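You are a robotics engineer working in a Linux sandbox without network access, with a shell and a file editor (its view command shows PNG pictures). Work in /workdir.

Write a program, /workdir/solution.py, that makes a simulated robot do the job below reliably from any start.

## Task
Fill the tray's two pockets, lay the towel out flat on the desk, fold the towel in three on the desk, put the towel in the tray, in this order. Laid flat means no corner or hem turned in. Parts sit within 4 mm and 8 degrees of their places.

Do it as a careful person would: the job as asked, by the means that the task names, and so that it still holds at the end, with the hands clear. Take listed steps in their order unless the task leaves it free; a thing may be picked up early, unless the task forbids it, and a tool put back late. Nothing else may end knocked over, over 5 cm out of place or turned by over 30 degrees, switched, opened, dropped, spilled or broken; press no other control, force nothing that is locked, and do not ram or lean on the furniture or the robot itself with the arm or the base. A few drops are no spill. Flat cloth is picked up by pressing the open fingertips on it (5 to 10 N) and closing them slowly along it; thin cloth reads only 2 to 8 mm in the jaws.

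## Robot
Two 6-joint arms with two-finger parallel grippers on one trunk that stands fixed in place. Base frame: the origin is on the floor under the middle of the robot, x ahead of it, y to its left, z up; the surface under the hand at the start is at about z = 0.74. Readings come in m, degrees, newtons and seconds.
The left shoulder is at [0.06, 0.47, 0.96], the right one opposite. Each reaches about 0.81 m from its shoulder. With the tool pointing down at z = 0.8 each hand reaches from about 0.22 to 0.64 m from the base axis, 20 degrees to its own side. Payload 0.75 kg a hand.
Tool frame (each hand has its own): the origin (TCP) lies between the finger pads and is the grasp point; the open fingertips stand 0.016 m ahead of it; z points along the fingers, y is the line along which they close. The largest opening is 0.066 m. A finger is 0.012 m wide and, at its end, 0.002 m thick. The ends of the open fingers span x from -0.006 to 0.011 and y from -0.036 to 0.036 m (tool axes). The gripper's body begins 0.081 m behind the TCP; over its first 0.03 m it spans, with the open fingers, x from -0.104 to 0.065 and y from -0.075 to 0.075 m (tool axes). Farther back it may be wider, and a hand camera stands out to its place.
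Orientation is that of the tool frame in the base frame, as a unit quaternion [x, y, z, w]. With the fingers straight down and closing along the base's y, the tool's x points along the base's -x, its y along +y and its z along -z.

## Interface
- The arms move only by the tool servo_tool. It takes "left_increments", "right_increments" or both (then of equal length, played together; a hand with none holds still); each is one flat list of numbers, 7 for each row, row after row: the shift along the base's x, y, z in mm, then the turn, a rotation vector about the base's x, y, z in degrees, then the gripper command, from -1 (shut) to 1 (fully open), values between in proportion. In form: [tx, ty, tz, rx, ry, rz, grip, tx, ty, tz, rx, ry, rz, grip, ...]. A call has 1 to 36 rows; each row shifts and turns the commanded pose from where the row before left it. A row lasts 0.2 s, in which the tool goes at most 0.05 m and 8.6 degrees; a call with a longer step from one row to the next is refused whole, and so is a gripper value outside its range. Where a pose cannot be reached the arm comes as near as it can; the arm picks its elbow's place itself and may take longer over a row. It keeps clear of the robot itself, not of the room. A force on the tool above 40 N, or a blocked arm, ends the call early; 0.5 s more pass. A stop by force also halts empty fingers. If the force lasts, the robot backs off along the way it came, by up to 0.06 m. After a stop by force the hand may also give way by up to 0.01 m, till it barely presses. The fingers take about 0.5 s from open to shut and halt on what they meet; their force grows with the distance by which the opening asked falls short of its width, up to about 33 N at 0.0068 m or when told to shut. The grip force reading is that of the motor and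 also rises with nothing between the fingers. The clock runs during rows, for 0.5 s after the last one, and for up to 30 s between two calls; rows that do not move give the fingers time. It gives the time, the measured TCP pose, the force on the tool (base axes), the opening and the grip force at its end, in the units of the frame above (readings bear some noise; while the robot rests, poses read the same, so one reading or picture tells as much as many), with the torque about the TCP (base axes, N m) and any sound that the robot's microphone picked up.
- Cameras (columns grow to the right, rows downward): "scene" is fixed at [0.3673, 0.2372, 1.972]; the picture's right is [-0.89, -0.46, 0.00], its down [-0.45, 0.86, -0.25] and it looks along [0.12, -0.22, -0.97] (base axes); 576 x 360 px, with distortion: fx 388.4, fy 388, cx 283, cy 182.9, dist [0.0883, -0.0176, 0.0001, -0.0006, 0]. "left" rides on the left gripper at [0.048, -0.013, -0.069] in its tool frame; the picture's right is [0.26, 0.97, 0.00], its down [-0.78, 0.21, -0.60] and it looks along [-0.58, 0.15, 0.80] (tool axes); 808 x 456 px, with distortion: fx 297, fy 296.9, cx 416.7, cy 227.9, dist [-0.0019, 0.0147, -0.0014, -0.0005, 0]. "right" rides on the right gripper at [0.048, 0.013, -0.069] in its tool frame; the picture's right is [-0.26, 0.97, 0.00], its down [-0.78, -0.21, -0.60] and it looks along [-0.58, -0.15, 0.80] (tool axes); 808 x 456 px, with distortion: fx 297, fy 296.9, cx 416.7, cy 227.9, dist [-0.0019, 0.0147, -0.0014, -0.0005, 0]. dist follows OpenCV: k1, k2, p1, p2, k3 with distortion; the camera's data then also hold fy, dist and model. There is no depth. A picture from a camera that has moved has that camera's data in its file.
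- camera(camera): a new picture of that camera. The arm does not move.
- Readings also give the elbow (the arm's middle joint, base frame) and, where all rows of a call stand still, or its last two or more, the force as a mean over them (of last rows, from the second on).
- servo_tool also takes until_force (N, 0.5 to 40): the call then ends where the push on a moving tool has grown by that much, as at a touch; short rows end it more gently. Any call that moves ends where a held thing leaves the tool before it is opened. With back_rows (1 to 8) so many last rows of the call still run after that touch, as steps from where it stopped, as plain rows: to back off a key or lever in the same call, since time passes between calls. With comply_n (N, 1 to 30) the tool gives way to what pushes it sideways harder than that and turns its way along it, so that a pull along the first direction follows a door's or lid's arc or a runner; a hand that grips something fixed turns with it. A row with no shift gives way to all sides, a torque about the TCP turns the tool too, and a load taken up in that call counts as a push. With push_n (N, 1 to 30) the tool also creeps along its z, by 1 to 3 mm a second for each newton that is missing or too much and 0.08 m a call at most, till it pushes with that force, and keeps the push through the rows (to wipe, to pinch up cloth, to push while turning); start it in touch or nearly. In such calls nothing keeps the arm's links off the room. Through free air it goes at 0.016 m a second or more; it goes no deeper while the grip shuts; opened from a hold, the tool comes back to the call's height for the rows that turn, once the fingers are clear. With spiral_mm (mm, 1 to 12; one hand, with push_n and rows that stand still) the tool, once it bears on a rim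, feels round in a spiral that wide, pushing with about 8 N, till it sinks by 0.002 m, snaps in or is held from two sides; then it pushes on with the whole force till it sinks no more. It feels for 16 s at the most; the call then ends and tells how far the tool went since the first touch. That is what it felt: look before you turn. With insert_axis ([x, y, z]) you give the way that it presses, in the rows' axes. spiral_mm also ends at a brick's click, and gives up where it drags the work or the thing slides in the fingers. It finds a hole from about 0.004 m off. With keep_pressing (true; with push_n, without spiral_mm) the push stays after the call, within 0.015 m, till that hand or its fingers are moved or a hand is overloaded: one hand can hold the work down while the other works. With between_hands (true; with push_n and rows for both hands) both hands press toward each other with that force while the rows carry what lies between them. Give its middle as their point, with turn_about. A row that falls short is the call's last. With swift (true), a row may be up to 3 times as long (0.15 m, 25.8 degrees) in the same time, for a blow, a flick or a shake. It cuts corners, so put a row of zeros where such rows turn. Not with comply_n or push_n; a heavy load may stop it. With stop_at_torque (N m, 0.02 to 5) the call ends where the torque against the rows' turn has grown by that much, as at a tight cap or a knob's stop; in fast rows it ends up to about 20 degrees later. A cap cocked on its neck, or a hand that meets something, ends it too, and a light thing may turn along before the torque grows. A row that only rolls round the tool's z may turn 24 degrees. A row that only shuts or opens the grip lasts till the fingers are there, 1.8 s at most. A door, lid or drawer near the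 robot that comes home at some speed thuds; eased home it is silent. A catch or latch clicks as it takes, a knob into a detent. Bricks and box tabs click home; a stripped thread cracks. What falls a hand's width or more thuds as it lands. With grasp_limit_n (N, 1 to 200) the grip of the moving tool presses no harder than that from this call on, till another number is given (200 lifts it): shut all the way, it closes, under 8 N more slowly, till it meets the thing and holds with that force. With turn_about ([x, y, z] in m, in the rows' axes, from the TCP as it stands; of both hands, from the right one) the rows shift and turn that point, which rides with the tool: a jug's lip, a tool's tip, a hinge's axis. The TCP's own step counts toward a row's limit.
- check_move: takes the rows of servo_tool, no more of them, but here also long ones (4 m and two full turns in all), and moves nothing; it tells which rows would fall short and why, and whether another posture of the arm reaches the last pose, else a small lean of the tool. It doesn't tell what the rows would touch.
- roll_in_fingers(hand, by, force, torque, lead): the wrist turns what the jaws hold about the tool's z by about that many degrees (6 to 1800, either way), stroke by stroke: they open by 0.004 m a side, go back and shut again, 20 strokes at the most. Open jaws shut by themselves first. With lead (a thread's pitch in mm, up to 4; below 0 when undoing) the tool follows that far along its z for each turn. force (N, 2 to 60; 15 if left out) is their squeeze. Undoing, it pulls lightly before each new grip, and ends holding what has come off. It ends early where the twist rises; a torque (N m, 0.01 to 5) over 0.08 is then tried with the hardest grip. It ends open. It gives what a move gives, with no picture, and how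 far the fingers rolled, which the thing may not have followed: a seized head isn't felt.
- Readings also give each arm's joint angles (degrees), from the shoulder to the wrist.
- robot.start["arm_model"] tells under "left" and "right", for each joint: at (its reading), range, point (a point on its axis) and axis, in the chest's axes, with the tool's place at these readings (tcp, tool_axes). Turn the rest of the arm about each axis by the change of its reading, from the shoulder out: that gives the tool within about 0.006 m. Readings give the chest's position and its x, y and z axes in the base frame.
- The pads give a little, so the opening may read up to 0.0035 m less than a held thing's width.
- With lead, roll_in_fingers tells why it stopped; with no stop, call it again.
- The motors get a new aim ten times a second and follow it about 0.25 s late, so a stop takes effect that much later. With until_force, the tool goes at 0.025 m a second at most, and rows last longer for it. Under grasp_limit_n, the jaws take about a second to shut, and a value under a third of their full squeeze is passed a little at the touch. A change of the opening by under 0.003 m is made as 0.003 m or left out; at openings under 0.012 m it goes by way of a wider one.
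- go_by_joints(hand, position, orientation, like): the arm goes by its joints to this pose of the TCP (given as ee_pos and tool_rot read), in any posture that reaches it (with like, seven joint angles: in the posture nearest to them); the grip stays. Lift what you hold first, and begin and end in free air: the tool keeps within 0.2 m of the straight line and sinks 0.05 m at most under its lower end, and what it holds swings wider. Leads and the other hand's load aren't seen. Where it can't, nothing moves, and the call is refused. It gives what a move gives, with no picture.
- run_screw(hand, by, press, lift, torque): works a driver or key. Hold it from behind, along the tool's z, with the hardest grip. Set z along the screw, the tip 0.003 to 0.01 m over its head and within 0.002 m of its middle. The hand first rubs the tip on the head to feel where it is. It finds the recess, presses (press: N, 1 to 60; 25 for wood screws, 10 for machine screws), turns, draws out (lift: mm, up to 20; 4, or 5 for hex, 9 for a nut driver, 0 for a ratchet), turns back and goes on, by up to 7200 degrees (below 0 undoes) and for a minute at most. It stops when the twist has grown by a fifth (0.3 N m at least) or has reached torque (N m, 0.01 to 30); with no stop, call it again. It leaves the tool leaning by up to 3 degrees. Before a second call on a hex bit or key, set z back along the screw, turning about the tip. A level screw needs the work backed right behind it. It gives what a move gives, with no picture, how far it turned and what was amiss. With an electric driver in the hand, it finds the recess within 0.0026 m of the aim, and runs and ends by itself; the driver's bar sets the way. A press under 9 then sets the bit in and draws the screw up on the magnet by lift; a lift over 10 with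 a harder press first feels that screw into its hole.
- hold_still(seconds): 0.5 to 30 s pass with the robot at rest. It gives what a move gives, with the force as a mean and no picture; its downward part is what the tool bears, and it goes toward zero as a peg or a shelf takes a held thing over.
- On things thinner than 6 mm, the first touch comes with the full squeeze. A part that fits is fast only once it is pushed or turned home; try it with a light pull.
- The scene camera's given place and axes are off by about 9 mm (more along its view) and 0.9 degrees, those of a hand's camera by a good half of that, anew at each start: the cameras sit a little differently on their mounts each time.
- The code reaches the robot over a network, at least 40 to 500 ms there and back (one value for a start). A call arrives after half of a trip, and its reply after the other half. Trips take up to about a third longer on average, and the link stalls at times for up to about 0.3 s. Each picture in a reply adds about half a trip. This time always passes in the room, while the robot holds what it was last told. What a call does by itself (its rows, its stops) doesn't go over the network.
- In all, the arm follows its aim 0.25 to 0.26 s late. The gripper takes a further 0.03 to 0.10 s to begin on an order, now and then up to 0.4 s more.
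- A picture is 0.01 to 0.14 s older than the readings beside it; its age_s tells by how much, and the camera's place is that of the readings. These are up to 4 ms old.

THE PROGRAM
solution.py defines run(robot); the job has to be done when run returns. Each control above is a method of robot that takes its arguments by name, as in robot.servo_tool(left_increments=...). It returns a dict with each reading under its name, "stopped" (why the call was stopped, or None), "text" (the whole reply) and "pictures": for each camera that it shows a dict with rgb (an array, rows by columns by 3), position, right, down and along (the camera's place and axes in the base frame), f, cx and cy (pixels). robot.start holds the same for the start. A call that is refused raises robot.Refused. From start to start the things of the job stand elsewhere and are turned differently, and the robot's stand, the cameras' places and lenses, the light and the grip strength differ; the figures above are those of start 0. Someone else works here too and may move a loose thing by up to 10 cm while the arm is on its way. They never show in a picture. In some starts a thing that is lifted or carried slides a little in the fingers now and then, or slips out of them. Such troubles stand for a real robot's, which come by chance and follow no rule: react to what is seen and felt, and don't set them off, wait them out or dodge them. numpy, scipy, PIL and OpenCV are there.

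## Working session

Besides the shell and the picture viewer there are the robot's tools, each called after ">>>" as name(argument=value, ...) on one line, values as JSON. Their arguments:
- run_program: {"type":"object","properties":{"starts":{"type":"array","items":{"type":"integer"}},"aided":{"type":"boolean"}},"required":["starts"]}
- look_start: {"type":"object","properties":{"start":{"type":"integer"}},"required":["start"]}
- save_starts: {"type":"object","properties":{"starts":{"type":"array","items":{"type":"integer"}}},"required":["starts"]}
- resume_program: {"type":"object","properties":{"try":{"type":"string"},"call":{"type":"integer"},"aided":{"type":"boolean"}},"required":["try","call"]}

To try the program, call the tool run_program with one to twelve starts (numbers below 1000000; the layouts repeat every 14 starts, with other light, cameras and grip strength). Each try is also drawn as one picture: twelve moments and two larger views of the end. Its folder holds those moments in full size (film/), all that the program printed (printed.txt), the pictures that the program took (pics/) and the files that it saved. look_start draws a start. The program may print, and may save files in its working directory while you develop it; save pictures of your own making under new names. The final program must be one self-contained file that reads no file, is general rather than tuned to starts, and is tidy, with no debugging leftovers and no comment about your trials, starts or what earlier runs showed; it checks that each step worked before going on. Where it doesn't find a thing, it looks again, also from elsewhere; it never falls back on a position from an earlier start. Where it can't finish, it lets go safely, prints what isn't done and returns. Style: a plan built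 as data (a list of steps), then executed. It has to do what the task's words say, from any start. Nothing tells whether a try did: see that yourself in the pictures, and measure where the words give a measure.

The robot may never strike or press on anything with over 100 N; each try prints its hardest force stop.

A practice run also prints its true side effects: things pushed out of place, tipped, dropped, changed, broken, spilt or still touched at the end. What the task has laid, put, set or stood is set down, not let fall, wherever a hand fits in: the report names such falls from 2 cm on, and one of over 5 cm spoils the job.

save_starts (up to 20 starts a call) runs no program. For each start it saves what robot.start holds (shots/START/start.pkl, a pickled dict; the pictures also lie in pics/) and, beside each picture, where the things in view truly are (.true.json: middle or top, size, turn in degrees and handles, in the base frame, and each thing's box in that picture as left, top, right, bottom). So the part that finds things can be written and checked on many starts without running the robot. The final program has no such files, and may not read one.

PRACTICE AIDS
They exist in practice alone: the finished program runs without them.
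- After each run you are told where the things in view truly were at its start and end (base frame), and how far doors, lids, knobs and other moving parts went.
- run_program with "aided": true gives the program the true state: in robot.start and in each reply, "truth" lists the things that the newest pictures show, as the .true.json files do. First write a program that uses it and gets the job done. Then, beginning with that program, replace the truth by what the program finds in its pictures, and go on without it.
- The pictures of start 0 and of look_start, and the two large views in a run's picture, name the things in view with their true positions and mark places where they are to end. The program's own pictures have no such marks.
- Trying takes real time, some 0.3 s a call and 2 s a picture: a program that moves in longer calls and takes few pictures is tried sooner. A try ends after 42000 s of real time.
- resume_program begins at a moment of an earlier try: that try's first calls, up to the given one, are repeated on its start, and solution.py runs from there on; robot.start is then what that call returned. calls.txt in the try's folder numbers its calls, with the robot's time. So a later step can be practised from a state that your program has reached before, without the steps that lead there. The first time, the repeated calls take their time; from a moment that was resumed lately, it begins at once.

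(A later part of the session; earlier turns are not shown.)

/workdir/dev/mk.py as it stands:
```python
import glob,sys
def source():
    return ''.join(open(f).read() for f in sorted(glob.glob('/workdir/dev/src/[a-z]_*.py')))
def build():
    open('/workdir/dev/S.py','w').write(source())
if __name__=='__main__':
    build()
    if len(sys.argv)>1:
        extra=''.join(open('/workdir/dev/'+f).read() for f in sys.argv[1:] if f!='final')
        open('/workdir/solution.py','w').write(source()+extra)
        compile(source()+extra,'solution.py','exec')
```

```bash
cd /workdir && cat dev/src/z_plan.py dev/src/c_parts_sight.py && cat dev/dbg.py
```

```text
# ---------------------------------------------------------------- the plan

@dataclass
class Step:
    """A piece of the job. Its action raises Trouble unless it worked; the plan then goes back by so many steps."""
    aim: str
    action: callable
    arguments: tuple = ()
    back: int = 0
    tries: int = 6


PATIENCE = 2400.0  # seconds after which a step that fails is not tried again
PLAN = [
    Step('find desk and tray', survey, tries=3),
    Step('bring the jar to the right hand', bring, (JAR,)),
    Step('set the jar into its pocket', insert, (JAR,), back=1),
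    Step('bring the soap to the right hand', bring, (SOAP,)),
    Step('set the soap into its pocket', insert, (SOAP,), back=1),
    Step('take a corner of the towel', take_corner, tries=30),
    Step('take the opposite corner', take_tail, back=1, tries=8),
    Step('take a neighbouring corner', take_neighbour, back=2, tries=12),
    Step('spread the towel', spread, back=3),
    Step('lay the towel flat', flatten, back=4, tries=12),
    Step('fold the near third over', fold_near_third, back=1),
    Step('fold the far third over', fold_far_third, back=6),
    Step('see that the towel is folded in three', check_folds, back=7),
    Step('lay the towel into the tray', stow, back=1),
]


def free_hands(rig):
    """Sets down whatever the hands hold, opens them and lifts them clear."""
    shut = [hand for hand, arm in rig.arms.items() if arm.jaw == 0]
    hand = max(shut, key=lambda hand: rig.arms[hand].width, default=None)
    try:
        if hand and rig.arms[hand].width > 0.02:
            pose = rig.arms[hand].pose
            level = RIM_Z if rig.model.over_tray(pose, 0.02) else DESK_Z
            rig.go({hand: moved(pose, z=min(level + 0.04 - pose[2], 0))}, step=0.008, touching=True)
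        elif hand and rig.arms[hand].width > 0.001:
            rig.go({OTHER[hand]: Leg(jaw=OPEN)})
            (lay_aside if rig.arms[hand].pose[2] > 1.0 else put_down)(rig, hand)
    except Halt:
        pass
    for hand, arm in rig.arms.items():
        try:
            rig.go({hand: [Leg(jaw=OPEN), moved(arm.pose, z=max(TRAVEL_Z - arm.pose[2], 0))]}, step=0.02)
        except Halt:
            pass


def run(robot):
    rig = Rig(robot)
    number, failures = 0, [0] * len(PLAN)
    while number < len(PLAN):
        step = PLAN[number]
        try:
            step.action(rig, *step.arguments)
            number += 1
        except Trouble as trouble:
            print(f'Could not {step.aim}: {trouble}.')
            free_hands(rig)
            failures[number] += 1
            if failures[number] == step.tries or rig.time > PATIENCE:
                print('Not done:', '; '.join(step.aim for step in PLAN[number - step.back:]))
                return
            number -= step.back
    rig.park()
    print('Done.')


# ---------------------------------------------------------------- seeing the parts

def ramp(values, zero, one):
    return np.clip((values - zero) / (one - zero), -1, 1)


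def channels(view, blur=0.8):
    return np.moveaxis(cv2.GaussianBlur(view.rgb, (0, 0), blur), -1, 0)


def towel_evidence(view):
    """From -1 to 1 for each pixel: how surely it shows the teal towel. The robot's dark grey tells nothing."""
    red, green, blue = channels(view, 0.5)
    teal = (green + blue - 1.7 * red) / (red + green + blue + 40)
    return np.clip((teal - 0.04) / 0.12, 0, 1) * (red < 170) + np.clip((teal + 0.04) / 0.12, -1, 0) * (red > 50)


def soap_evidence(view, _model):
    red, green, blue = channels(view)
    return [ramp((green - blue) / (red + green + blue + 30), 0.235, 0.285)]


def jar_evidence(view, model):
    """The evidence for the jar's body and that for its lid; before the bay's dark floor, all that is bright counts."""
    red, green, blue = channels(view, 1.0)
    total = red + green + blue + 20
    grey = np.minimum(ramp(blue / total, 0.218, 0.235), ramp(red, 45, 60))
    copper = np.minimum(ramp((2 * green - red - 1.36 * blue) / total, -0.047, -0.059), ramp(red, 45, 60))
    rows, columns = np.mgrid[:red.shape[0]:4, :red.shape[1]:4]
    floor, rim, platform = (view.camera.ground(np.c_[columns.ravel(), rows.ravel()] + 1.5, z)
                            for z in (DESK_Z, RIM_Z, PLATFORM_Z))
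    tray = model.over_tray(floor, 0.004) | model.over_tray(rim, 0.004)
    desk = model.on_desk(floor) & (platform[:, 0] > PLATFORM_END + 0.005) & ~tray
    bay = model.over_bay(rim, -0.002) & (model.to_tray(floor)[:, 0] > BLOCK_END + 0.002)
    places = [cv2.resize(mask.reshape(rows.shape).astype(np.float32), red.shape[::-1]) > 0.5 for mask in (desk, bay, tray)]
    either, dark = np.maximum(grey, copper), np.median(np.r_[green[places[1] & (view.hidden == 0)], 55.0])
    bright = np.maximum(ramp(green - dark, 28, 48), np.minimum(grey, 0.1))
    body = np.select(places, [np.maximum(grey, 0.8 * copper), bright, grey], np.minimum(either, 0))
    lid = np.select(places, [either, np.maximum(bright, -0.2), np.maximum(grey, 0) * ramp(red, 215, 235)], np.minimum(either, 0))
    towel = cv2.dilate(cv2.erode(towel_evidence(view), np.ones((4, 4))), np.ones((8, 8))) > 0.5
    soap = soap_evidence(view, model)[0] > 0
    return [np.select([towel, soap], [-1, -0.2], layer) for layer in (body, lid)]


def rings(*profile):
    return np.array([(*(radius * toward(angle)), z) for radius, z in profile for angle in range(0, 360, 12)])


def rounded_box(half, radius):
    ball = unit(np.mgrid[:3, :3, :3].reshape(3, -1).T[1:])
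    signs = 2 * np.mgrid[:2, :2, :2].reshape(3, -1).T - 1
    return (signs[:, None] * (half - radius + radius * ball)).reshape(-1, 3)


@dataclass(eq=False)
class Part:
    """A convex part whose own z is up when it stands as it should.

    Its layers are the points of the whole and of a cap on it; evidence gives a picture for each.
    """
    name: str
    half: np.ndarray
    layers: list
    is_round: bool
    pocket: np.ndarray
    evidence: callable

    def stances(self):
        """The ways in which it can rest on a level."""
        return [np.eye(3), turn(0, 90, 0)] + ([] if self.is_round else [turn(90, 0, 0)])


JAR_LID = rings((0.021, 0.0215), (0.021, 0.0325), (0.02, 0.0335))
JAR = Part('jar', vec(0.021, 0.021, 0.0335), [np.r_[rings((0.018, -0.0335), (0.0205, -0.031)), JAR_LID], JAR_LID],
           True, ROUND_POCKET, jar_evidence)
SOAP = Part('soap', vec(0.035, 0.014, 0.025), [rounded_box(vec(0.035, 0.014, 0.025), 0.003)],
            False, SLOT, soap_evidence)


@dataclass
class Placing:
    """Where a part is, and what share of its outline's area the picture bears out."""
    point: np.ndarray
    axes: np.ndarray
    support: float = 0.0

    @property
    def tilt(self):
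        return np.degrees(np.arccos(min(abs(self.axes[2, 2]), 1)))

    @property
    def stands(self):
        return self.tilt < 45

    def corners(self, part, layer=0):
        return self.point + part.layers[layer] @ self.axes.T


class Sighting:
    """Fits a part's outline to what one picture shows of it."""

    def __init__(self, part, view, model):
        self.part, self.view, self.model = part, view, model
        self.layers = [(layer * (1 - view.hidden)).astype(np.float32) for layer in part.evidence(view, model)]
        self.row_sums = [np.cumsum(gain, 1, dtype=float) - gain / 2 for gain in np.diff(self.layers, axis=0, prepend=0)]
        self.slopes = np.gradient(np.log(cv2.GaussianBlur(view.rgb, (0, 0), 1.0) + 20), axis=(1, 0))

    def outline(self, placing, layer=0):
        corners = placing.corners(self.part, layer)
        if norm(self.model.to_tray(placing.point) - self.part.pocket) < 0.012:
            corners[:, 2] = np.maximum(corners[:, 2], POCKET_EDGE_Z - 0.002)
        return cv2.convexHull(self.view.camera.project(corners).clip(-2000, 3000).astype(np.float32))[:, 0]

    def mask(self, placing, margin=0, layer=0):
        outline = np.round(self.outline(placing, layer)).astype(np.int32)
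        mask = cv2.fillConvexPoly(np.zeros_like(self.view.hidden), outline, 1)
        return cv2.dilate(mask, cv2.getStructuringElement(cv2.MORPH_ELLIPSE, (2 * margin + 1,) * 2))

    def border(self, placing, layer=0):
        """Evenly spaced pixels once round an outline."""
        loop = self.outline(placing, layer)
        loop = np.r_[loop, loop[:1]]
        length = np.r_[0, np.cumsum(norm(np.diff(loop, axis=0)))]
        return np.transpose([np.interp(np.linspace(0, length[-1], 241), length, values) for values in loop.T])

    def score(self, placing):
        """The sum of the evidence inside the outlines, taken along their borders."""
        total = 0.0
        for layer, sums in enumerate(self.row_sums):
            x, y = self.border(placing, layer).T
            x = np.clip(x, 0, sums.shape[1] - 1)
            total += ndimage.map_coordinates(sums, [(y[1:] + y[:-1]) / 2, (x[1:] + x[:-1]) / 2], order=1) @ np.diff(y)
        return total

    def refine(self, placing, shifts, turns):
        """The best placing near a given one; shifts and turns are the freedoms, each as long as it is unsure."""
        freedoms = np.array([(*s, 0, 0, 0) for s in shifts] + [(0, 0, 0, *t) for t in turns])
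        area = max(cv2.contourArea(self.outline(placing)), 1.0)

        def moved(amounts):
            change = amounts @ freedoms
            return Placing(placing.point + change[:3], turn(*change[3:]) @ placing.axes)

        amounts = np.zeros(len(freedoms))
        for size in (0.7, 0.15):
            simplex = amounts + size * np.r_[np.zeros((1, len(amounts))), np.eye(len(amounts))]
            amounts = optimize.minimize(lambda a: 0.002 * a @ a - self.score(moved(a)) / area, amounts, method='Nelder-Mead',
                                        options=dict(initial_simplex=simplex, xatol=0.01, fatol=1e-4, maxfev=300)).x
        best = moved(amounts)
        inside, near = self.mask(best) > 0, self.mask(best, int(0.2 * area ** 0.5) + 1) > 0
        evidence = np.where(self.mask(best, 0, -1) > 0, self.layers[-1], self.layers[0])
        borne = np.sum(evidence[inside] > 0.2)
        against = np.sum(evidence[inside] < -0.2) + np.sum(evidence[near & ~inside] > 0.2)
        best.support = borne / max(borne + against, 0.55 * area)
        return best

    def resting(self, level=DESK_Z):
        """The part as it rests on a level anywhere in view, or None."""
        share = np.mean([sample(self.layers[0], self.view.camera.project(ROOM.points(level + z)))
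                         for z in (0.012, 0.03)], 0)
        share = ndimage.gaussian_filter(share, 0.009 / ROOM.cell)
        found = []
        for _ in range(2):
            xy = ROOM.xy.reshape(-1, 2)[share.argmax()]
            if share.max() < 0:
                break
            share[norm(ROOM.xy - xy) < 0.05] = -1
            for number, stance in enumerate(self.part.stances()):
                height = np.abs(stance[2]) @ self.part.half
                turns = [] if self.part.is_round and not number else [(0, 0, 30)]
                for yaw in range(0, 360 if self.part.is_round else 180, 60) if turns else (0,):
                    start = Placing(vec(*xy, level + height), turn(0, 0, yaw) @ stance)
                    placing = self.refine(start, 0.015 * np.eye(3)[:2], turns)
                    placing = placing if level == DESK_Z else self.if_sharp(placing)
                    found.append((placing.support - 0.06 * bool(number), len(found), placing))
            if max(found)[0] > 0.8:
                break
        return self.right_way_round(max(found)[2]) if found and max(found)[0] > 0.55 else None

    def lid_evidence(self, placing):
        """How much more of a jar's upper end, where it faces the camera, looks like copper than like the salts."""
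        band, face = rings((0.021, 0.027)), rings((0.012, 0.0335))
        points = placing.point + np.r_[band, face] @ placing.axes.T
        rays = self.view.camera.place - points
        areas = np.sum(unit(np.r_[band * (1, 1, 0), face * (0, 0, 1)]) @ placing.axes.T * rays, 1) / norm(rays) ** 3
        red, green, blue = channels(self.view, 1.0)
        copper = ramp(blue / (red + green + blue + 20), 0.225, 0.205) * (blue < 200) * (1 - self.view.hidden)
        return np.maximum(areas, 0) @ sample(copper, self.view.camera.project(points[None]))[0]

    def right_way_round(self, placing):
        """A jar that lies has the same outline end for end; its lid tells which way it points."""
        if not self.part.is_round or placing.stands:
            return placing
        return max(placing, Placing(placing.point, placing.axes @ turn(180, 0, 0), placing.support), key=self.lid_evidence)

    def held(self, expected):
        """The part between the jaws, where it can only have slid along them or pivoted about them."""
        x, y, z = self.view.tool[1].T
        turns = [0.6 * x, 5 * y] + ([] if self.part.is_round else [0.6 * z])
        return self.refine(expected, (0.005 * x, 0.0006 * y, 0.005 * z), turns)

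    def on_edges(self, loops):
        """For each pixel of some closed lines, whether it is seen and whether an edge of the picture runs along there."""
        tangent = unit(np.roll(loops, 1, axis=1) - np.roll(loops, -1, axis=1))
        right, down = (sample(slope, loops) for slope in self.slopes)
        over = norm(right * tangent[..., 1:] - down * tangent[..., :1])
        along = norm(right * tangent[..., :1] + down * tangent[..., 1:])
        seen = self.view.camera.shows(loops) & (sample(self.view.hidden, loops) == 0)
        return seen, seen & (over > 0.02) & (over > 2 * along)

    def if_sharp(self, placing):
        """The placing, with less support the less of its outline has an edge close by: the sheen of the tray has none."""
        loop = self.border(placing)
        seen, edged = self.on_edges(loop + np.linspace(-0.08, 0.08, 9)[:, None, None] * (loop - loop.mean(0)))
        share = edged.any(0).sum() / max(seen.any(0).sum(), 0.6 * len(loop))
        return Placing(placing.point, placing.axes, placing.support * max(ramp(share, 0.4, 0.8), 0))

    def rim_share(self, placing):
        """How much of an upright round part's top rim runs along edges of the picture, give or take a little."""
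        circle = rings((self.part.half[0], self.part.half[2]))
        shifts = np.mgrid[-3:3.1:0.5, -3:3.1:0.5, -2:2.1:2].reshape(3, -1).T / 1000
        seen, edged = self.on_edges(self.view.camera.project(placing.point + shifts[:, None] + circle))
        return np.max(edged.sum(1) / np.maximum(seen.sum(1), 0.6 * len(circle)))

    def seated(self):
        """The part as it sits in or on its pocket."""
        axes = turn(0, 0, self.model.tray[2] + 90)
        expected = Placing(vec(*self.model.from_tray(self.part.pocket), TRAY_FLOOR_Z + self.part.half[2]), axes, 1.0)
        if self.part.is_round and self.rim_share(expected) > 0.72:
            return expected
        return self.if_sharp(self.refine(expected, np.diag([0.002, 0.002, 0.006]), (3 * axes[:, 0], 6 * axes[:, 1])))

    def in_tray(self):
        """The part in its pocket or, failing that, however it has come to rest in or on the tray; or None."""
        seated = self.seated()
        if seated.support > 0.75:
            return seated
        on_floor = self.resting(TRAY_FLOOR_Z)
        if on_floor is not None and self.model.over_bay(on_floor.corners(self.part), 0.006).all():
            return on_floor
        if seated.support > 0.45:
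            return seated
        found = filter(None, (seated, on_floor, self.resting(BLOCK_Z)))
        found = [self.if_sharp(self.refine(placing, 0.005 * np.eye(3), 12 * np.eye(3))) for placing in found]
        best = max(found, key=lambda placing: placing.support)
        best = seated if seated.support > best.support - 0.1 else best
        return best if best.support > 0.35 else None


# ======================= development wrapper (not part of the final program)
import pickle, traceback, time as _time, copy as _copy, os as _os
np.set_printoptions(precision=3, suppress=True, linewidth=200)
_log = open('log.txt', 'w')
class D: limit = 900; calls = []; views = []; truth = []; t = 0.0; depth = 0; rig = None; reading = None; stack = []
def print(*a): _log.write('%6.1f #%d ' % (D.t, len(D.calls)) + ' ' * D.depth + ' '.join(str(x) for x in a) + '\n'); _log.flush()
class Recorder:
    def __init__(s, robot): s.robot = robot; s.start = robot.start; s.Refused = robot.Refused
    def call(s, name, kw):
        if D.t > D.limit: raise RuntimeError('time limit')
        try: r = getattr(s.robot, name)(**kw)
        except s.Refused as e: print('REFUSED', e); D.calls.append((name, kw, 'refused')); raise
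        keep = {k: v for k, v in r.items() if k not in ('pictures', 'text')}
        keep['pictures'] = {n: {k: v for k, v in p.items() if k != 'rgb'} for n, p in r.get('pictures', {}).items()}
        D.calls.append((name, kw, keep)); D.t = r.get('time', D.t) or D.t
        if name == 'camera': D.truth = r.get('truth') or []
        else: D.reading = r
        if r.get('stopped'): print('STOPPED', r['stopped'])
        elif 'short' in r.get('text', ''): t = r['text']; i = t.find('short'); print('SHORT', t[max(i - 60, 0):i + 120].replace('\n', ' | '))
        return r
    def servo_tool(s, **kw): return s.call('servo_tool', kw)
    def camera(s, **kw): return s.call('camera', kw)
    def hold_still(s, **kw): return s.call('hold_still', kw)
    def go_by_joints(s, **kw): print('UNLOCK'); return s.call('go_by_joints', kw)
def true(name): return next((t for t in D.truth if name in t['name']), None)
def brief(x):
    if isinstance(x, Part): return x.name
    if isinstance(x, View): return x.name
    if isinstance(x, (Rig, Outline)): return ''
    if isinstance(x, Placing): return 'P(%s tilt %.1f yaw %.1f sup %.2f)' % ((1000 * x.point).round(1), x.tilt, heading(x.axes[:, 0]), x.support)
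    if isinstance(x, (tuple, list)): return '(' + ', '.join(brief(y) for y in x[:6]) + ')'
    if isinstance(x, dict): return '{' + ', '.join(brief(k) + ':' + brief(y) for k, y in x.items()) + '}'
    if isinstance(x, np.ndarray): return str(x) if x.size < 13 else 'arr'
    if isinstance(x, float): return '%.3f' % x
    return str(x).replace('\n', '')[:160]
def trace(name, after=None, enter=False):
    if name not in globals(): return
    f = globals()[name]
    def g(*a, **k):
        if enter: print('>', name, *map(brief, a))
        D.depth += 1; D.stack.append(name); t0 = _time.process_time()
        try: r = f(*a, **k)
        finally: D.depth -= 1; D.stack.pop()
        if not enter or r is not None or after: print('<', name, *([] if enter else map(brief, a)), '=', brief(r), after(r, *a) if after else '', '' if enter else '[%.1fs]' % (_time.process_time() - t0))
        return r
    globals()[name] = g
    for st in PLAN:
        if st.action is f: st.action = g
def part_truth(r, rig, part, *a):
    t = true(part.name); T = true('gift tray')
    if t is None: return 'not in view'
    s = 'TRUE %s tilt %s yaw %s' % ((1000 * np.array(t['centre'])).round(), t['tilt'], t['yaw'])
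    if T and t['centre'][1] < -0.2: s += ' pocket off %s' % (1000 * ((np.array(t['centre'][:2]) - T['centre'][:2]) @ turn(0, 0, T['yaw'] + 90)[:2, :2] - part.pocket)).round(1)
    return s
def tray_truth(r, rig, *a):
    T = true('gift tray'); return 'tray %s desk %s TRUE %s' % (rig.model.tray, rig.model.desk, T and (T['centre'], T['yaw']))
def towel_truth(*a):
    t = true('towel')
    return t and 'TOWEL open %s top %s %s' % (t['lies_open'], t['top_z'], np.array(t['own_corners']).round(3).tolist())
_look = Rig.look
def look(rig, name):
    v = _look(rig, name); m = rig.model
    D.views.append(dict(call=len(D.calls), name=name, width=v.width, state=m.state.copy(), cov=m.cov.astype(np.float32), gain=dict(m.gain), mount=m.mount, stack=list(D.stack),
                        arms={h: (a.pose.copy(), a.joints.copy(), a.jaw, a.width) for h, a in rig.arms.items()}, parts={p.name: (q.point, q.axes) for p, q in rig.parts.items()}))
    return v
Rig.look = look
_settle = Rig.settle
def settle(rig, hand, pose, *a):
    n = len(D.calls); _settle(rig, hand, pose, *a); e = rig.arms[hand].measured - pose
    print('settle', len(D.calls) - n, (1000 * e[:3]).round(1), e[3:].round(1))
Rig.settle = settle
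for n in ('bring', 'insert', 'find', 'pick', 'set_down', 'stand_up', 'free_hands'): trace(n, enter=True)
trace('survey', tray_truth, True); trace('sight', part_truth); trace('refit_tray', tray_truth)
trace('regard_grip', lambda r, rig, part, grip: 'room %s ' % brief(in_room(rig.arms['right'].tool, r[0])) + 'est off %s ' % (1000 * (rig.model.to_tray(in_room(rig.arms['right'].tool, r[0]).point) - part.pocket)).round(1) + part_truth(r, rig, part))
def outline_text(o):
    if not o.found: return 'none'
    L, W, st = o.measures(); b = o.box()
    return 'area %.2f c %s L %s W %s stray %.0f guess %.0f flat %s corners %s' % (o.area / TOWEL_LENGTH / TOWEL_WIDTH, o.centre, (1000 * L).round(), (1000 * W).round(), 1000 * st, 1000 * o.guesswork, o.is_flat,
        ' '.join('(%.0f,%.0f a%.0f b%.0f)' % (*(1000 * c.point), c.angle, 1000 * c.bluntness) for e in b.values() for c in e.values()))
_oinit = Outline.__init__
def oinit(o, model, views, *a):
    _oinit(o, model, views, *a)
    if 'find' in D.stack: return
    print('outline', [v.name for v in views], outline_text(o)); print('   ', towel_truth())
    best = np.zeros(MAP.xy.shape[:2]); im = np.zeros(MAP.xy.shape[:2] + (3,), np.float32)
    for v in views:
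        rgb, seen = from_above(v, MAP, o.z); w = seen / norm(MAP.points(o.z) - v.camera.place) ** 3 * (v.camera.place[2] - o.z)
        im[w > best] = rgb[w > best]; best = np.maximum(best, w)
    im = np.clip(im, 0, 255).astype(np.uint8)[..., ::-1].copy()
    for p in o.rim[::3]: i = np.round(MAP.index(p)).astype(int); im[i[0], i[1]] = (255, 255, 255)
    t = true('towel')
    for k, c in enumerate(t['own_corners'] if t else []):
        i = MAP.index(c); cv2.circle(im, (int(round(i[1])), int(round(i[0]))), 2, (0, 0, 255) if c[2] < 0.755 else (255, 0, 255), -1)
    D.pic = ('o%03d_%s.png' % (len(D.calls), (D.stack or ['x'])[0]), im); cv2.imwrite(*D.pic)
Outline.__init__ = oinit
def after_shut(r, rig, pinches):
    name, im = D.pic
    for hand, p in pinches.items():
        a = axes_of(p.pose)
        for s in (-1, 1):
            e = [MAP.index(p.pose[:3] + a @ vec(x, s * p.opening / 2, 0.0155)) for x in (0, 0.01)]
            cv2.line(im, *[(int(round(i[1])), int(round(i[0]))) for i in e], (0, 255, 255), 1)
    cv2.imwrite(name, im)
    return ' '.join('%s w %.1f' % (h, 1000 * rig.arms[h].width) for h in pinches)
_shut = shut_on_cloth
def shut_on_cloth(rig, pinches):
    for h, p in pinches.items(): print('pressed', h, rig.arms[h].pose, 'deeper %.1f' % (1000 * (p.pose - rig.arms[h].pose)[2]), 'miss', (1000 * (rig.arms[h].measured - rig.arms[h].pose)[:3]).round(1), 'F', D.reading[h + '_ft_force'])
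    r = _shut(rig, pinches); print('shut', r, after_shut(r, rig, pinches), 'span %.3f' % span_of(rig)); return r
def with_look(name, cams):
    f = globals()[name]
    def g(rig, *a, **k):
        r = f(rig, *a, **k)
        for c in cams: rig.look(c)
        print('after', name, brief(r), towel_truth(), {h: (x.measured[:3].round(3).tolist(), x.width) for h, x in rig.arms.items()})
        return r
    globals()[name] = g
for n in ('take_corner', 'take_tail', 'take_neighbour', 'spread', 'flatten', 'fold_near_third', 'fold_far_third', 'check_folds', 'stow', 'fetch', 'take_body', 'lay_aside', 'lay_away', 'lay_toward'): trace(n, enter=True)
_run = run
def run(robot):
    try: _run(Recorder(robot))
    except Exception: print(traceback.format_exc())
    st = {k: v for k, v in robot.start.items() if k != 'pictures'}
    pickle.dump(dict(calls=D.calls, views=D.views, start=st), open('log.pkl', 'wb'))
```

```bash
cd /workdir && cat dev/src/d_rig.py
```

```text
# ---------------------------------------------------------------- moving

OPEN = 0.066
ROW_SHIFT, ROW_TURN, CALL_ROWS = 0.0495, 8.5, 36
JOINT_PLAY = vec(0.2, 0.45, 0.32, 0.06, 0.02, 0.17)
HAND_CORNERS = np.array([(x, y, -0.081) for x in (-0.104, 0.065) for y in (-0.04, 0.04)]
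                        + [(0, -0.075, -0.081), (0, 0.075, -0.081), (0.068, 0, -0.06)])
FINGERTIP = vec(0.005, 0, 0.0155)
FACING = {hand: -90 * SIDE[hand] for hand in HANDS}
PARKED = {hand: vec(0.26, 0.48 * SIDE[hand], 1.08, 0, -12, 0) for hand in HANDS}
TRAVEL_Z = 0.9
STRAIGHT_ELBOW = 12.0


class Halt(Trouble):
    """The robot ended a move early."""


def leaning(point, yaw, lean=0.0, roll=0.0):
    """The pose whose fingers lean toward the side that the hand's camera looks to, and roll along the jaws."""
    return vec(*point, yaw, *(lean * toward(yaw) + roll * toward(yaw + 90)))


def outward(hand, point, lean=0.0):
    """The pose of a hand that points away from its shoulder."""
    return leaning(point, bearing_of(hand, point), lean)


def moved(pose, x=0.0, y=0.0, z=0.0):
    return pose + vec(x, y, z, 0, 0, 0)


def is_clear(hand, pose, jaw):
    """Whether the hand keeps off the desk and off the robot's own platform and shoulder."""
    axes = axes_of(pose)
    body = pose[:3] + HAND_CORNERS @ axes.T
    fingers = [np.linspace((tip, side * (jaw / 2 + 0.003), 0.016), (root, side * (jaw / 2 + 0.04), -0.075), 12)
               for tip, root in ((-0.006, -0.02), (0.011, 0.03)) for side in (-1, 1)]
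    points = np.r_[body, pose[:3] + np.concatenate(fingers) @ axes.T]
    on_platform = (points[:, 0] < PLATFORM_END + 0.018) & (points[:, 2] < PLATFORM_Z + 0.008)
    on_shoulder = (norm(points[:, :2] - SHOULDER[hand][:2]) < 0.105) & (points[:, 2] < 0.94)
    return body[:, 2].min() > DESK_Z + 0.008 and not np.any(on_platform | on_shoulder)


def limited(v, length):
    return v * min(1.0, length / max(norm(v), 1e-9))


@dataclass
class Leg:
    """A straight piece of a hand's way, which takes at least so many rows; None keeps what was."""
    pose: np.ndarray = None
    jaw: float = None
    rows: int = 1


class Arm:
    """Turns true poses into rows. Friction keeps each joint a fixed play behind its aim, so the rows lead by that."""

    def __init__(self, hand, model, reading):
        self.hand, self.model, self.jaw = hand, model, OPEN
        self.read(reading)
        self.resume()

    def read(self, reading):
        self.joints = inverse(self.hand, vec(*reading[self.hand + '_ee_pos']),
                              quaternion_axes(reading[self.hand + '_tool_rot']))
        self.width, self.force = reading[self.hand + '_gripper_width'], vec(*reading[self.hand + '_ft_force'])
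        self.is_locked = reading[self.hand + '_joint angles'][3] < STRAIGHT_ELBOW

    @property
    def tool(self):
        return self.model.tool(self.hand, self.joints)

    @property
    def measured(self):
        return pose_of(self.hand, *self.tool)

    def reaches(self, pose, jaw=OPEN):
        q = self.model.joints(self.hand, pose)
        return (self.model.wrist_span(self.hand, pose) < WORKING_SPAN and q[1] < 69 and 15 < q[4] < 120
                and np.all(np.abs(q) < 170) and is_clear(self.hand, pose, jaw))

    def reaching(self, pose):
        """A pose with as much more lean away from the shoulder as the arm needs to get there with ease."""
        bearing = bearing_of(self.hand, pose)
        for lean in range(88):
            leant = vec(*pose[:3], bearing + wrap(pose[3] - bearing), *(pose[4:] + lean * toward(bearing)))
            if self.model.wrist_span(self.hand, leant) < EASY_SPAN:
                break
        return leant

    def anchor(self):
        """Counts further rows from where the joints are, so that the next move makes up what the last one missed."""
        self.aim = self.joints
        self.command = forward(self.hand, self.joints + JOINT_PLAY * self.slack)

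    def resume(self):
        """Goes on from where the hand has come to rest."""
        self.pose, self.slack = self.measured, np.zeros(6)
        self.jaw = min(self.width, OPEN) if self.jaw else 0.0
        self.anchor()

    def row(self, pose, jaw):
        joints = self.model.joints(self.hand, pose)
        self.slack = np.clip(self.slack + (joints - self.aim) / 0.06, -1, 1)
        self.aim, self.pose, self.jaw = joints, pose, jaw
        point, axes = forward(self.hand, joints + JOINT_PLAY * self.slack)
        shift = limited(point - self.command[0], ROW_SHIFT)
        rotation = limited(rotvec(axes @ self.command[1].T), ROW_TURN)
        self.command = (self.command[0] + shift, turn(*rotation) @ self.command[1])
        return [float(value) for value in (*(1000 * shift), *rotation, np.clip(2 * jaw / OPEN - 1, -1, 1))]


class Rig:
    """The robot in true coordinates, with what has been seen of the loose things."""

    def __init__(self, robot):
        self.robot, self.model = robot, Model(robot.start)
        self.arms = {hand: Arm(hand, self.model, robot.start) for hand in HANDS}
        self.parts, self.searches = {}, Counter()
        self.towel, self.skews, self.let_go_at, self.hang = None, dict.fromkeys(HANDS, 0), None, TOWEL_LENGTH
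        self.time = robot.start['time']

    def look(self, name):
        picture = self.robot.camera(camera=name)['pictures'][name]
        if name in HANDS:
            return self.model.view(name, picture, self.arms[name].joints, self.arms[name].width)
        return self.model.view(name, picture)

    def go(self, ways, step=0.045, touching=False):
        """Moves hands along their ways, leg by leg together; touching tells that they end pressed on something."""
        ways = {hand: [leg if isinstance(leg, Leg) else Leg(leg) for leg in (way if isinstance(way, list) else [way])]
                for hand, way in ways.items()}
        paths = {hand: [vec(*self.arms[hand].pose, self.arms[hand].jaw)] for hand in ways}
        for legs in zip(*ways.values()):
            goals = [vec(*(path[-1][:6] if leg.pose is None else leg.pose), path[-1][6] if leg.jaw is None else leg.jaw)
                     for leg, path in zip(legs, paths.values())]
            count = max(max(leg.rows, norm((goal - path[-1])[:3]) / step, norm((goal - path[-1])[3:6]) / 7.5)
                        for leg, goal, path in zip(legs, goals, paths.values()))
            for goal, path in zip(goals, paths.values()):
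                path.extend(np.linspace(path[-1], goal, int(np.ceil(count - 1e-6)) + 1)[1:])
        for first in range(1, len(next(iter(paths.values()))), CALL_ROWS):
            self.play({hand: path[first:first + CALL_ROWS] for hand, path in paths.items()}, touching)

    def play(self, paths, touching):
        rows = {hand + '_increments': sum((self.arms[hand].row(point[:6], point[6]) for point in path), [])
                for hand, path in paths.items()}
        try:
            reading = self.robot.servo_tool(**rows)
        except self.robot.Refused as refusal:
            reading = dict(self.robot.hold_still(seconds=0.5), stopped=str(refusal))
        self.time = reading['time']
        for hand, arm in self.arms.items():
            arm.read(reading)
            if hand in paths and (reading['stopped'] or norm(arm.tool[0] - arm.pose[:3]) > 0.035):
                arm.resume()
            elif hand in paths and not touching:
                arm.anchor()
        locked = [hand for hand in paths if self.arms[hand].is_locked]
        for hand in locked:
            self.unlock(hand)
        if reading['stopped'] or locked:
            raise Halt(reading['stopped'] or 'an arm was overstretched')

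    def unlock(self, hand):
        """Bends an elbow that has swung through its straight place, from where no row brings it back."""
        arm = self.arms[hand]
        x, y, z = arm.tool[0] - vec(*(0.08 * toward(bearing_of(hand, arm.pose))), 0)
        joints = self.model.joints(hand, arm.reaching(outward(hand, (x, y, max(z, TRAVEL_Z)))))
        point, axes = forward(hand, joints)
        try:
            arm.read(self.robot.go_by_joints(hand=hand, position=point.tolist(), like=np.insert(joints, 2, 0).tolist(),
                                             orientation=Rotation.from_matrix(axes).as_quat().tolist()))
        except self.robot.Refused as refusal:
            raise Halt(str(refusal)) from None
        arm.resume()

    def bear(self, ways, step=0.045):
        """A move onto something, which may as well end early at the robot's force limit."""
        try:
            self.go(ways, step, touching=True)
        except Halt as halt:
            if 'force' not in str(halt):
                raise

    def settle(self, hand, pose, within=0.0008):
        """Repeats a small move until the hand has got there."""
        for _ in range(4):
            miss = self.arms[hand].measured - pose
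            if norm(miss[:3]) < within and norm(miss[3:]) < 900 * within:
                break
            self.go({hand: Leg(pose, rows=2)})

    def travel(self, goals, jaw=None):
        """Takes empty hands to poses by a way that is well above everything on the desk."""
        ways = {}
        for hand, goal in goals.items():
            start, reaching = self.arms[hand].pose, self.arms[hand].reaching
            height = TRAVEL_Z * (norm(goal[:2] - start[:2]) > 0.03 or abs(goal[3] - start[3]) > 30)
            if norm(goal - start) > 1e-6 or jaw not in (None, self.arms[hand].jaw):
                above = [reaching(moved(pose, z=height - pose[2])) if pose[2] < height else pose for pose in (start, goal)]
                ways[hand] = [above[0], Leg(above[1], jaw), goal]
        if ways:
            self.go(ways)

    def park(self, hands=HANDS):
        self.travel({hand: PARKED[hand] for hand in hands}, OPEN)


# ---------------------------------------------------------------- the survey

def covered(rig, view, *placings):
    """The pixels of a view in which loose things may hide edges of desk and tray."""
    mask = cv2.dilate((towel_evidence(view) > 0.5).astype(np.uint8), np.ones((9, 9), np.uint8))
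    for part, placing in (*rig.parts.items(), *placings):
        corners = view.camera.project(placing.corners(part)).clip(-2000, 3000).astype(np.int32)
        cv2.fillConvexPoly(mask, cv2.convexHull(corners), 1)
        cv2.polylines(mask, [cv2.convexHull(corners)], True, 1, 13)
    return mask


def locate_tray(rig):
    """Finds the tray afresh, if need be with the right hand's camera; returns the scene camera's view."""
    rig.park()
    scene = rig.look('scene')
    tray = rough_tray(scene)
    for y in (-0.3, -0.4, -0.15):
        if tray is None:
            rig.travel({'right': leaning((0.42, y, 1.13), -90, -8)}, OPEN)
            tray = rough_tray(rig.look('right'))
    if tray is None:
        raise Trouble('the tray is not to be seen')
    rig.model.assume('tray', tray)
    return scene


def calibrate(rig, views):
    """Fits one hand's views in turn; if too few agree, the first has misled, and another one begins."""
    model = rig.model
    for view in views[:3]:
        model.fit_fingers(view)
    state, cov = model.state.copy(), model.cov.copy()
    for first in range(len(views)):
        if sum(model.fit_room(view, covered(rig, view)) for view in views[first:] + views[:first]) >= 4:
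            return
        model.state, model.cov = state.copy(), cov.copy()
    raise Trouble('the edges of desk and tray do not fit the hands\' pictures')


def survey(rig):
    """Finds desk and tray, and calibrates both arms and all cameras on their edges."""
    model = rig.model
    scene = locate_tray(rig)
    model.assume('desk', rough_desk(scene, model.over_tray(ROOM.xy, 0.02)))
    model.fit_room(scene, covered(rig, scene))
    x, y, _ = model.tray
    stations = [(leaning((0.30, 0.30, 1.05), -10, -15), leaning((0.36, -0.12, 1.0), 85, 12)),
                (PARKED['left'], leaning((x - 0.15, y, 1.02), 0, -10)),
                (leaning((0.38, 0.42, 0.95), -100), leaning((x - 0.02, y + 0.05, 0.95), -90)),
                (leaning((0.45, 0.12, 0.97), -100, 10), leaning((x - 0.15, y + 0.03, 0.9), 0)),
                (leaning((0.33, 0.18, 0.95), 20), leaning((x - 0.13, y - 0.02, 0.88), 90))]
    views = {hand: [] for hand in HANDS}
    for poses in stations:
        rig.go(dict(zip(HANDS, poses)))
        for hand in HANDS:
            views[hand].append(rig.look(hand))
    calibrate(rig, views['right'][1:] + views['right'][:1])
    calibrate(rig, views['left'])
```

```bash
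cd /workdir && cp -r dev/src dev/src_031 && python3 dev/mk.py dbg.py x7.py && wc -l solution.py
```

```text
2337 solution.py
```

>>> run_program(starts=[141,152,162,166,171,175,169,185,167,168,170,172], aided=true)

```text
start 141: the program ran to its end; ended at 325 s after 201 calls; force stops 0; side effects: none; picture: runs/031_start141/film.png
truly, at the start (base frame, m): bath salts jar middle [0.286, 0.282, 0.773], turned -143.0 degrees; wrapped soap middle [0.426, 0.446, 0.765], turned 98.0 degrees; towel middle [0.536, 0.324, 0.759], its own corners [[0.538, 0.388, 0.743], [0.437, 0.311, 0.743], [0.636, 0.196, 0.743], [0.548, 0.436, 0.765]], 30% lying open; desk top [0.499, 0.01, 0.74], turned -90.0 degrees; tray top [0.478, -0.335, 0.745], turned -90.0 degrees; gift tray middle [0.445, -0.335, 0.757], turned -90.0 degrees
truly, at the end (base frame, m): bath salts jar middle [0.285, -0.287, 0.778], turned 11.0 degrees; wrapped soap middle [0.285, -0.372, 0.77], turned 90.0 degrees; towel middle [0.536, 0.324, 0.759], its own corners [[0.538, 0.388, 0.743], [0.437, 0.311, 0.743], [0.636, 0.196, 0.743], [0.548, 0.436, 0.765]], 30% lying open; desk top [0.499, 0.01, 0.74], turned -90.0 degrees; tray top [0.478, -0.335, 0.745], turned -90.0 degrees; gift tray middle [0.445, -0.335, 0.757], turned -90.0 degrees

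start 152: the program ran to its end; ended at 200 s after 112 calls; force stops 0; side effects: none; picture: runs/031_start152/film.png
truly, at the start (base frame, m): bath salts jar middle [0.39, 0.45, 0.773], turned 153.0 degrees; wrapped soap middle [0.309, 0.41, 0.765], turned 48.0 degrees; towel middle [0.478, 0.272, 0.758], its own corners [[0.472, 0.342, 0.743], [0.384, 0.241, 0.743], [0.595, 0.148, 0.743], [0.504, 0.384, 0.76]], 32% lying open; desk top [0.499, 0.01, 0.74], turned -90.0 degrees; tray top [0.478, -0.335, 0.745], turned -90.0 degrees; gift tray middle [0.445, -0.335, 0.757], turned -90.0 degrees
truly, at the end (base frame, m): bath salts jar middle [0.284, -0.287, 0.778], turned 71.0 degrees; wrapped soap middle [0.283, -0.373, 0.77], turned -90.0 degrees; towel middle [0.478, 0.272, 0.758], its own corners [[0.472, 0.342, 0.743], [0.384, 0.241, 0.743], [0.595, 0.148, 0.743], [0.504, 0.384, 0.76]], 32% lying open; desk top [0.499, 0.01, 0.74], turned -90.0 degrees; tray top [0.478, -0.336, 0.745], turned -90.0 degrees; gift tray middle [0.445, -0.336, 0.757], turned -90.0 degrees

start 162: the program ran to its end; ended at 157 s after 103 calls; force stops 0; side effects: none; picture: runs/031_start162/film.png
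truly, at the start (base frame, m): bath salts jar middle [0.268, 0.32, 0.773], turned 138.0 degrees; wrapped soap middle [0.344, 0.433, 0.765], turned 58.0 degrees; towel middle [0.458, 0.356, 0.758], its own corners [[0.379, 0.374, 0.743], [0.361, 0.32, 0.744], [0.596, 0.259, 0.743], [0.465, 0.484, 0.743]], 33% lying open; desk top [0.449, 0.01, 0.74], turned -90.0 degrees; tray top [0.428, -0.335, 0.745], turned -90.0 degrees; gift tray middle [0.395, -0.335, 0.757], turned -90.0 degrees
truly, at the end (base frame, m): bath salts jar middle [0.234, -0.287, 0.778], turned 91.0 degrees; wrapped soap middle [0.234, -0.373, 0.77], turned -89.0 degrees; towel middle [0.458, 0.356, 0.758], its own corners [[0.379, 0.374, 0.743], [0.361, 0.32, 0.744], [0.596, 0.259, 0.743], [0.465, 0.484, 0.743]], 33% lying open; desk top [0.449, 0.01, 0.74], turned -90.0 degrees; tray top [0.428, -0.335, 0.745], turned -90.0 degrees; gift tray middle [0.395, -0.335, 0.757], turned -90.0 degrees

start 166: the program ran to its end; ended at 219 s after 114 calls; force stops 0; side effects: none; picture: runs/031_start166/film.png
truly, at the start (base frame, m): bath salts jar middle [0.39, 0.45, 0.773], turned 153.0 degrees; wrapped soap middle [0.309, 0.41, 0.765], turned 48.0 degrees; towel middle [0.478, 0.272, 0.758], its own corners [[0.472, 0.342, 0.743], [0.384, 0.241, 0.743], [0.595, 0.148, 0.743], [0.504, 0.384, 0.76]], 32% lying open; desk top [0.499, 0.01, 0.74], turned -90.0 degrees; tray top [0.478, -0.335, 0.745], turned -90.0 degrees; gift tray middle [0.445, -0.335, 0.757], turned -90.0 degrees
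truly, at the end (base frame, m): bath salts jar middle [0.39, 0.45, 0.774], turned 153.0 degrees; wrapped soap middle [0.283, -0.373, 0.77], turned -90.0 degrees; towel middle [0.478, 0.272, 0.758], its own corners [[0.472, 0.342, 0.743], [0.384, 0.241, 0.743], [0.595, 0.148, 0.743], [0.504, 0.384, 0.76]], 32% lying open; desk top [0.499, 0.01, 0.74], turned -90.0 degrees; tray top [0.478, -0.335, 0.745], turned -90.0 degrees; gift tray middle [0.445, -0.335, 0.757], turned -90.0 degrees

start 171: the program ran to its end; ended at 390 s after 226 calls; force stops 1, the hardest at 51 N; side effects: none; picture: runs/031_start171/film.png
truly, at the start (base frame, m): bath salts jar middle [0.403, 0.402, 0.773], turned -59.0 degrees; wrapped soap middle [0.3, 0.389, 0.765], turned -1.0 degrees; towel middle [0.549, 0.274, 0.759], its own corners [[0.556, 0.348, 0.743], [0.448, 0.266, 0.743], [0.645, 0.129, 0.743], [0.597, 0.386, 0.757]], 33% lying open; desk top [0.499, 0.01, 0.74], turned -90.0 degrees; tray top [0.478, -0.335, 0.745], turned -90.0 degrees; gift tray middle [0.445, -0.335, 0.757], turned -90.0 degrees
truly, at the end (base frame, m): bath salts jar middle [0.285, -0.338, 0.778], turned -97.0 degrees; wrapped soap middle [0.293, -0.424, 0.77], turned -85.0 degrees; towel middle [0.549, 0.274, 0.759], its own corners [[0.556, 0.348, 0.743], [0.448, 0.266, 0.743], [0.645, 0.129, 0.743], [0.597, 0.386, 0.757]], 33% lying open; desk top [0.499, 0.01, 0.74], turned -90.0 degrees; tray top [0.481, -0.368, 0.745], turned -85.0 degrees; gift tray middle [0.449, -0.371, 0.757], turned -85.0 degrees

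start 175: the program ran to its end; ended at 153 s after 103 calls; force stops 0; side effects: none; picture: runs/031_start175/film.png
truly, at the start (base frame, m): bath salts jar middle [0.226, 0.287, 0.773], turned -133.0 degrees; wrapped soap middle [0.308, 0.324, 0.765], turned -34.0 degrees; towel middle [0.487, 0.305, 0.76], its own corners [[0.51, 0.372, 0.743], [0.387, 0.316, 0.743], [0.574, 0.177, 0.743], [0.484, 0.396, 0.76]], 29% lying open; desk top [0.449, 0.01, 0.74], turned -90.0 degrees; tray top [0.428, -0.335, 0.745], turned -90.0 degrees; gift tray middle [0.395, -0.335, 0.757], turned -90.0 degrees
truly, at the end (base frame, m): bath salts jar middle [0.234, -0.287, 0.778], turned 172.0 degrees; wrapped soap middle [0.234, -0.373, 0.77], turned -90.0 degrees; towel middle [0.487, 0.305, 0.76], its own corners [[0.51, 0.372, 0.743], [0.387, 0.316, 0.743], [0.574, 0.177, 0.743], [0.484, 0.396, 0.76]], 29% lying open; desk top [0.449, 0.01, 0.74], turned -90.0 degrees; tray top [0.428, -0.335, 0.745], turned -90.0 degrees; gift tray middle [0.395, -0.335, 0.757], turned -90.0 degrees

start 169: the program ran to its end; ended at 208 s after 135 calls; force stops 0; side effects: none; picture: runs/031_start169/film.png
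truly, at the start (base frame, m): bath salts jar middle [0.286, 0.283, 0.773], turned -143.0 degrees; wrapped soap middle [0.425, 0.446, 0.765], turned 98.0 degrees; towel middle [0.536, 0.324, 0.759], its own corners [[0.538, 0.388, 0.743], [0.437, 0.311, 0.743], [0.636, 0.197, 0.743], [0.548, 0.436, 0.765]], 30% lying open; desk top [0.499, 0.01, 0.74], turned -90.0 degrees; tray top [0.478, -0.335, 0.745], turned -90.0 degrees; gift tray middle [0.445, -0.335, 0.757], turned -90.0 degrees
truly, at the end (base frame, m): bath salts jar middle [0.285, -0.287, 0.778], turned -12.0 degrees; wrapped soap middle [0.283, -0.374, 0.77], turned 90.0 degrees; towel middle [0.536, 0.324, 0.759], its own corners [[0.538, 0.388, 0.743], [0.437, 0.311, 0.743], [0.636, 0.197, 0.743], [0.548, 0.436, 0.765]], 30% lying open; desk top [0.499, 0.01, 0.74], turned -90.0 degrees; tray top [0.478, -0.335, 0.745], turned -90.0 degrees; gift tray middle [0.445, -0.335, 0.757], turned -90.0 degrees

start 185: the program ran to its end; ended at 451 s after 281 calls; force stops 0; side effects: none; picture: runs/031_start185/film.png
truly, at the start (base frame, m): bath salts jar middle [0.403, 0.402, 0.773], turned -59.0 degrees; wrapped soap middle [0.3, 0.389, 0.765], turned -1.0 degrees; towel middle [0.549, 0.274, 0.759], its own corners [[0.556, 0.348, 0.743], [0.448, 0.266, 0.743], [0.645, 0.129, 0.743], [0.597, 0.386, 0.757]], 33% lying open; desk top [0.499, 0.01, 0.74], turned -90.0 degrees; tray top [0.478, -0.335, 0.745], turned -90.0 degrees; gift tray middle [0.445, -0.335, 0.757], turned -90.0 degrees
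truly, at the end (base frame, m): bath salts jar middle [0.311, -0.059, 0.774], turned 63.0 degrees; wrapped soap middle [0.357, -0.369, 0.765], turned -73.0 degrees; towel middle [0.549, 0.274, 0.759], its own corners [[0.556, 0.348, 0.743], [0.448, 0.266, 0.743], [0.645, 0.129, 0.743], [0.597, 0.386, 0.757]], 33% lying open; desk top [0.499, 0.01, 0.74], turned -90.0 degrees; tray top [0.505, -0.46, 0.745], turned -70.0 degrees; gift tray middle [0.474, -0.471, 0.757], turned -70.0 degrees

start 167: the program ran to its end; ended at 311 s after 160 calls; force stops 0; side effects: none; picture: runs/031_start167/film.png
truly, at the start (base frame, m): bath salts jar middle [0.398, 0.288, 0.773], turned 5.0 degrees; wrapped soap middle [0.344, 0.398, 0.765], turned 31.0 degrees; towel middle [0.648, 0.272, 0.759], its own corners [[0.644, 0.341, 0.743], [0.547, 0.254, 0.743], [0.753, 0.139, 0.743], [0.678, 0.385, 0.743]], 33% lying open; desk top [0.549, -0.04, 0.74], turned -90.0 degrees; tray top [0.528, -0.385, 0.745], turned -90.0 degrees
truly, at the end (base frame, m): bath salts jar middle [0.335, -0.336, 0.778], turned -14.0 degrees; wrapped soap middle [0.333, -0.424, 0.77], turned -91.0 degrees; towel middle [0.648, 0.272, 0.759], its own corners [[0.644, 0.341, 0.743], [0.547, 0.254, 0.743], [0.753, 0.139, 0.743], [0.678, 0.385, 0.743]], 33% lying open; desk top [0.549, -0.04, 0.74], turned -90.0 degrees; tray top [0.528, -0.385, 0.745], turned -90.0 degrees; gift tray middle [0.495, -0.385, 0.757], turned -90.0 degrees

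start 168: the program ran to its end; ended at 169 s after 106 calls; force stops 0; side effects: none; picture: runs/031_start168/film.png
truly, at the start (base frame, m): bath salts jar middle [0.303, 0.163, 0.773], turned 178.0 degrees; wrapped soap middle [0.385, 0.344, 0.765], turned -104.0 degrees; towel middle [0.63, 0.278, 0.761], its own corners [[0.619, 0.344, 0.743], [0.543, 0.234, 0.743], [0.751, 0.171, 0.743], [0.646, 0.396, 0.76]], 29% lying open; desk top [0.549, -0.04, 0.74], turned -90.0 degrees; tray top [0.528, -0.385, 0.745], turned -90.0 degrees
truly, at the end (base frame, m): bath salts jar middle [0.335, -0.338, 0.778], turned 159.0 degrees; wrapped soap middle [0.333, -0.424, 0.77], turned -90.0 degrees; towel middle [0.63, 0.278, 0.761], its own corners [[0.619, 0.344, 0.743], [0.543, 0.234, 0.743], [0.751, 0.171, 0.743], [0.646, 0.396, 0.76]], 29% lying open; desk top [0.549, -0.04, 0.74], turned -90.0 degrees; tray top [0.528, -0.385, 0.745], turned -90.0 degrees; gift tray middle [0.495, -0.385, 0.757], turned -90.0 degrees

start 170: the program ran to its end; ended at 160 s after 109 calls; force stops 0; side effects: none; picture: runs/031_start170/film.png
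truly, at the start (base frame, m): bath salts jar middle [0.344, 0.301, 0.773], turned 113.0 degrees; wrapped soap middle [0.343, 0.421, 0.765], turned -51.0 degrees; towel middle [0.55, 0.367, 0.759], its own corners [[0.528, 0.442, 0.743], [0.452, 0.323, 0.743], [0.695, 0.299, 0.743], [0.498, 0.439, 0.76]], 31% lying open; desk top [0.499, 0.01, 0.74], turned -90.0 degrees; tray top [0.478, -0.335, 0.745], turned -90.0 degrees; gift tray middle [0.445, -0.335, 0.757], turned -90.0 degrees
truly, at the end (base frame, m): bath salts jar middle [0.284, -0.288, 0.778], turned 73.0 degrees; wrapped soap middle [0.284, -0.374, 0.77], turned -90.0 degrees; towel middle [0.55, 0.367, 0.759], its own corners [[0.528, 0.442, 0.743], [0.452, 0.323, 0.743], [0.695, 0.299, 0.743], [0.498, 0.439, 0.76]], 31% lying open; desk top [0.499, 0.01, 0.74], turned -90.0 degrees; tray top [0.478, -0.335, 0.745], turned -90.0 degrees; gift tray middle [0.445, -0.335, 0.757], turned -90.0 degrees

start 172: the program ran to its end; ended at 247 s after 157 calls; force stops 0; side effects: none; picture: runs/031_start172/film.png
truly, at the start (base frame, m): bath salts jar middle [0.334, 0.278, 0.773], turned 91.0 degrees; wrapped soap middle [0.284, 0.439, 0.765], turned 98.0 degrees; towel middle [0.552, 0.306, 0.76], its own corners [[0.52, 0.36, 0.743], [0.475, 0.242, 0.743], [0.687, 0.297, 0.743], [0.484, 0.371, 0.745]], 27% lying open; desk top [0.499, 0.01, 0.74], turned -90.0 degrees; tray top [0.478, -0.335, 0.745], turned -90.0 degrees; gift tray middle [0.445, -0.335, 0.757], turned -90.0 degrees
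truly, at the end (base frame, m): bath salts jar middle [0.285, -0.286, 0.778], turned -152.0 degrees; wrapped soap middle [0.284, -0.372, 0.77], turned 90.0 degrees; towel middle [0.552, 0.306, 0.76], its own corners [[0.52, 0.36, 0.743], [0.475, 0.242, 0.743], [0.687, 0.297, 0.743], [0.484, 0.371, 0.745]], 27% lying open; desk top [0.499, 0.01, 0.74], turned -90.0 degrees; tray top [0.478, -0.335, 0.745], turned -90.0 degrees; gift tray middle [0.445, -0.335, 0.757], turned -90.0 degrees
```

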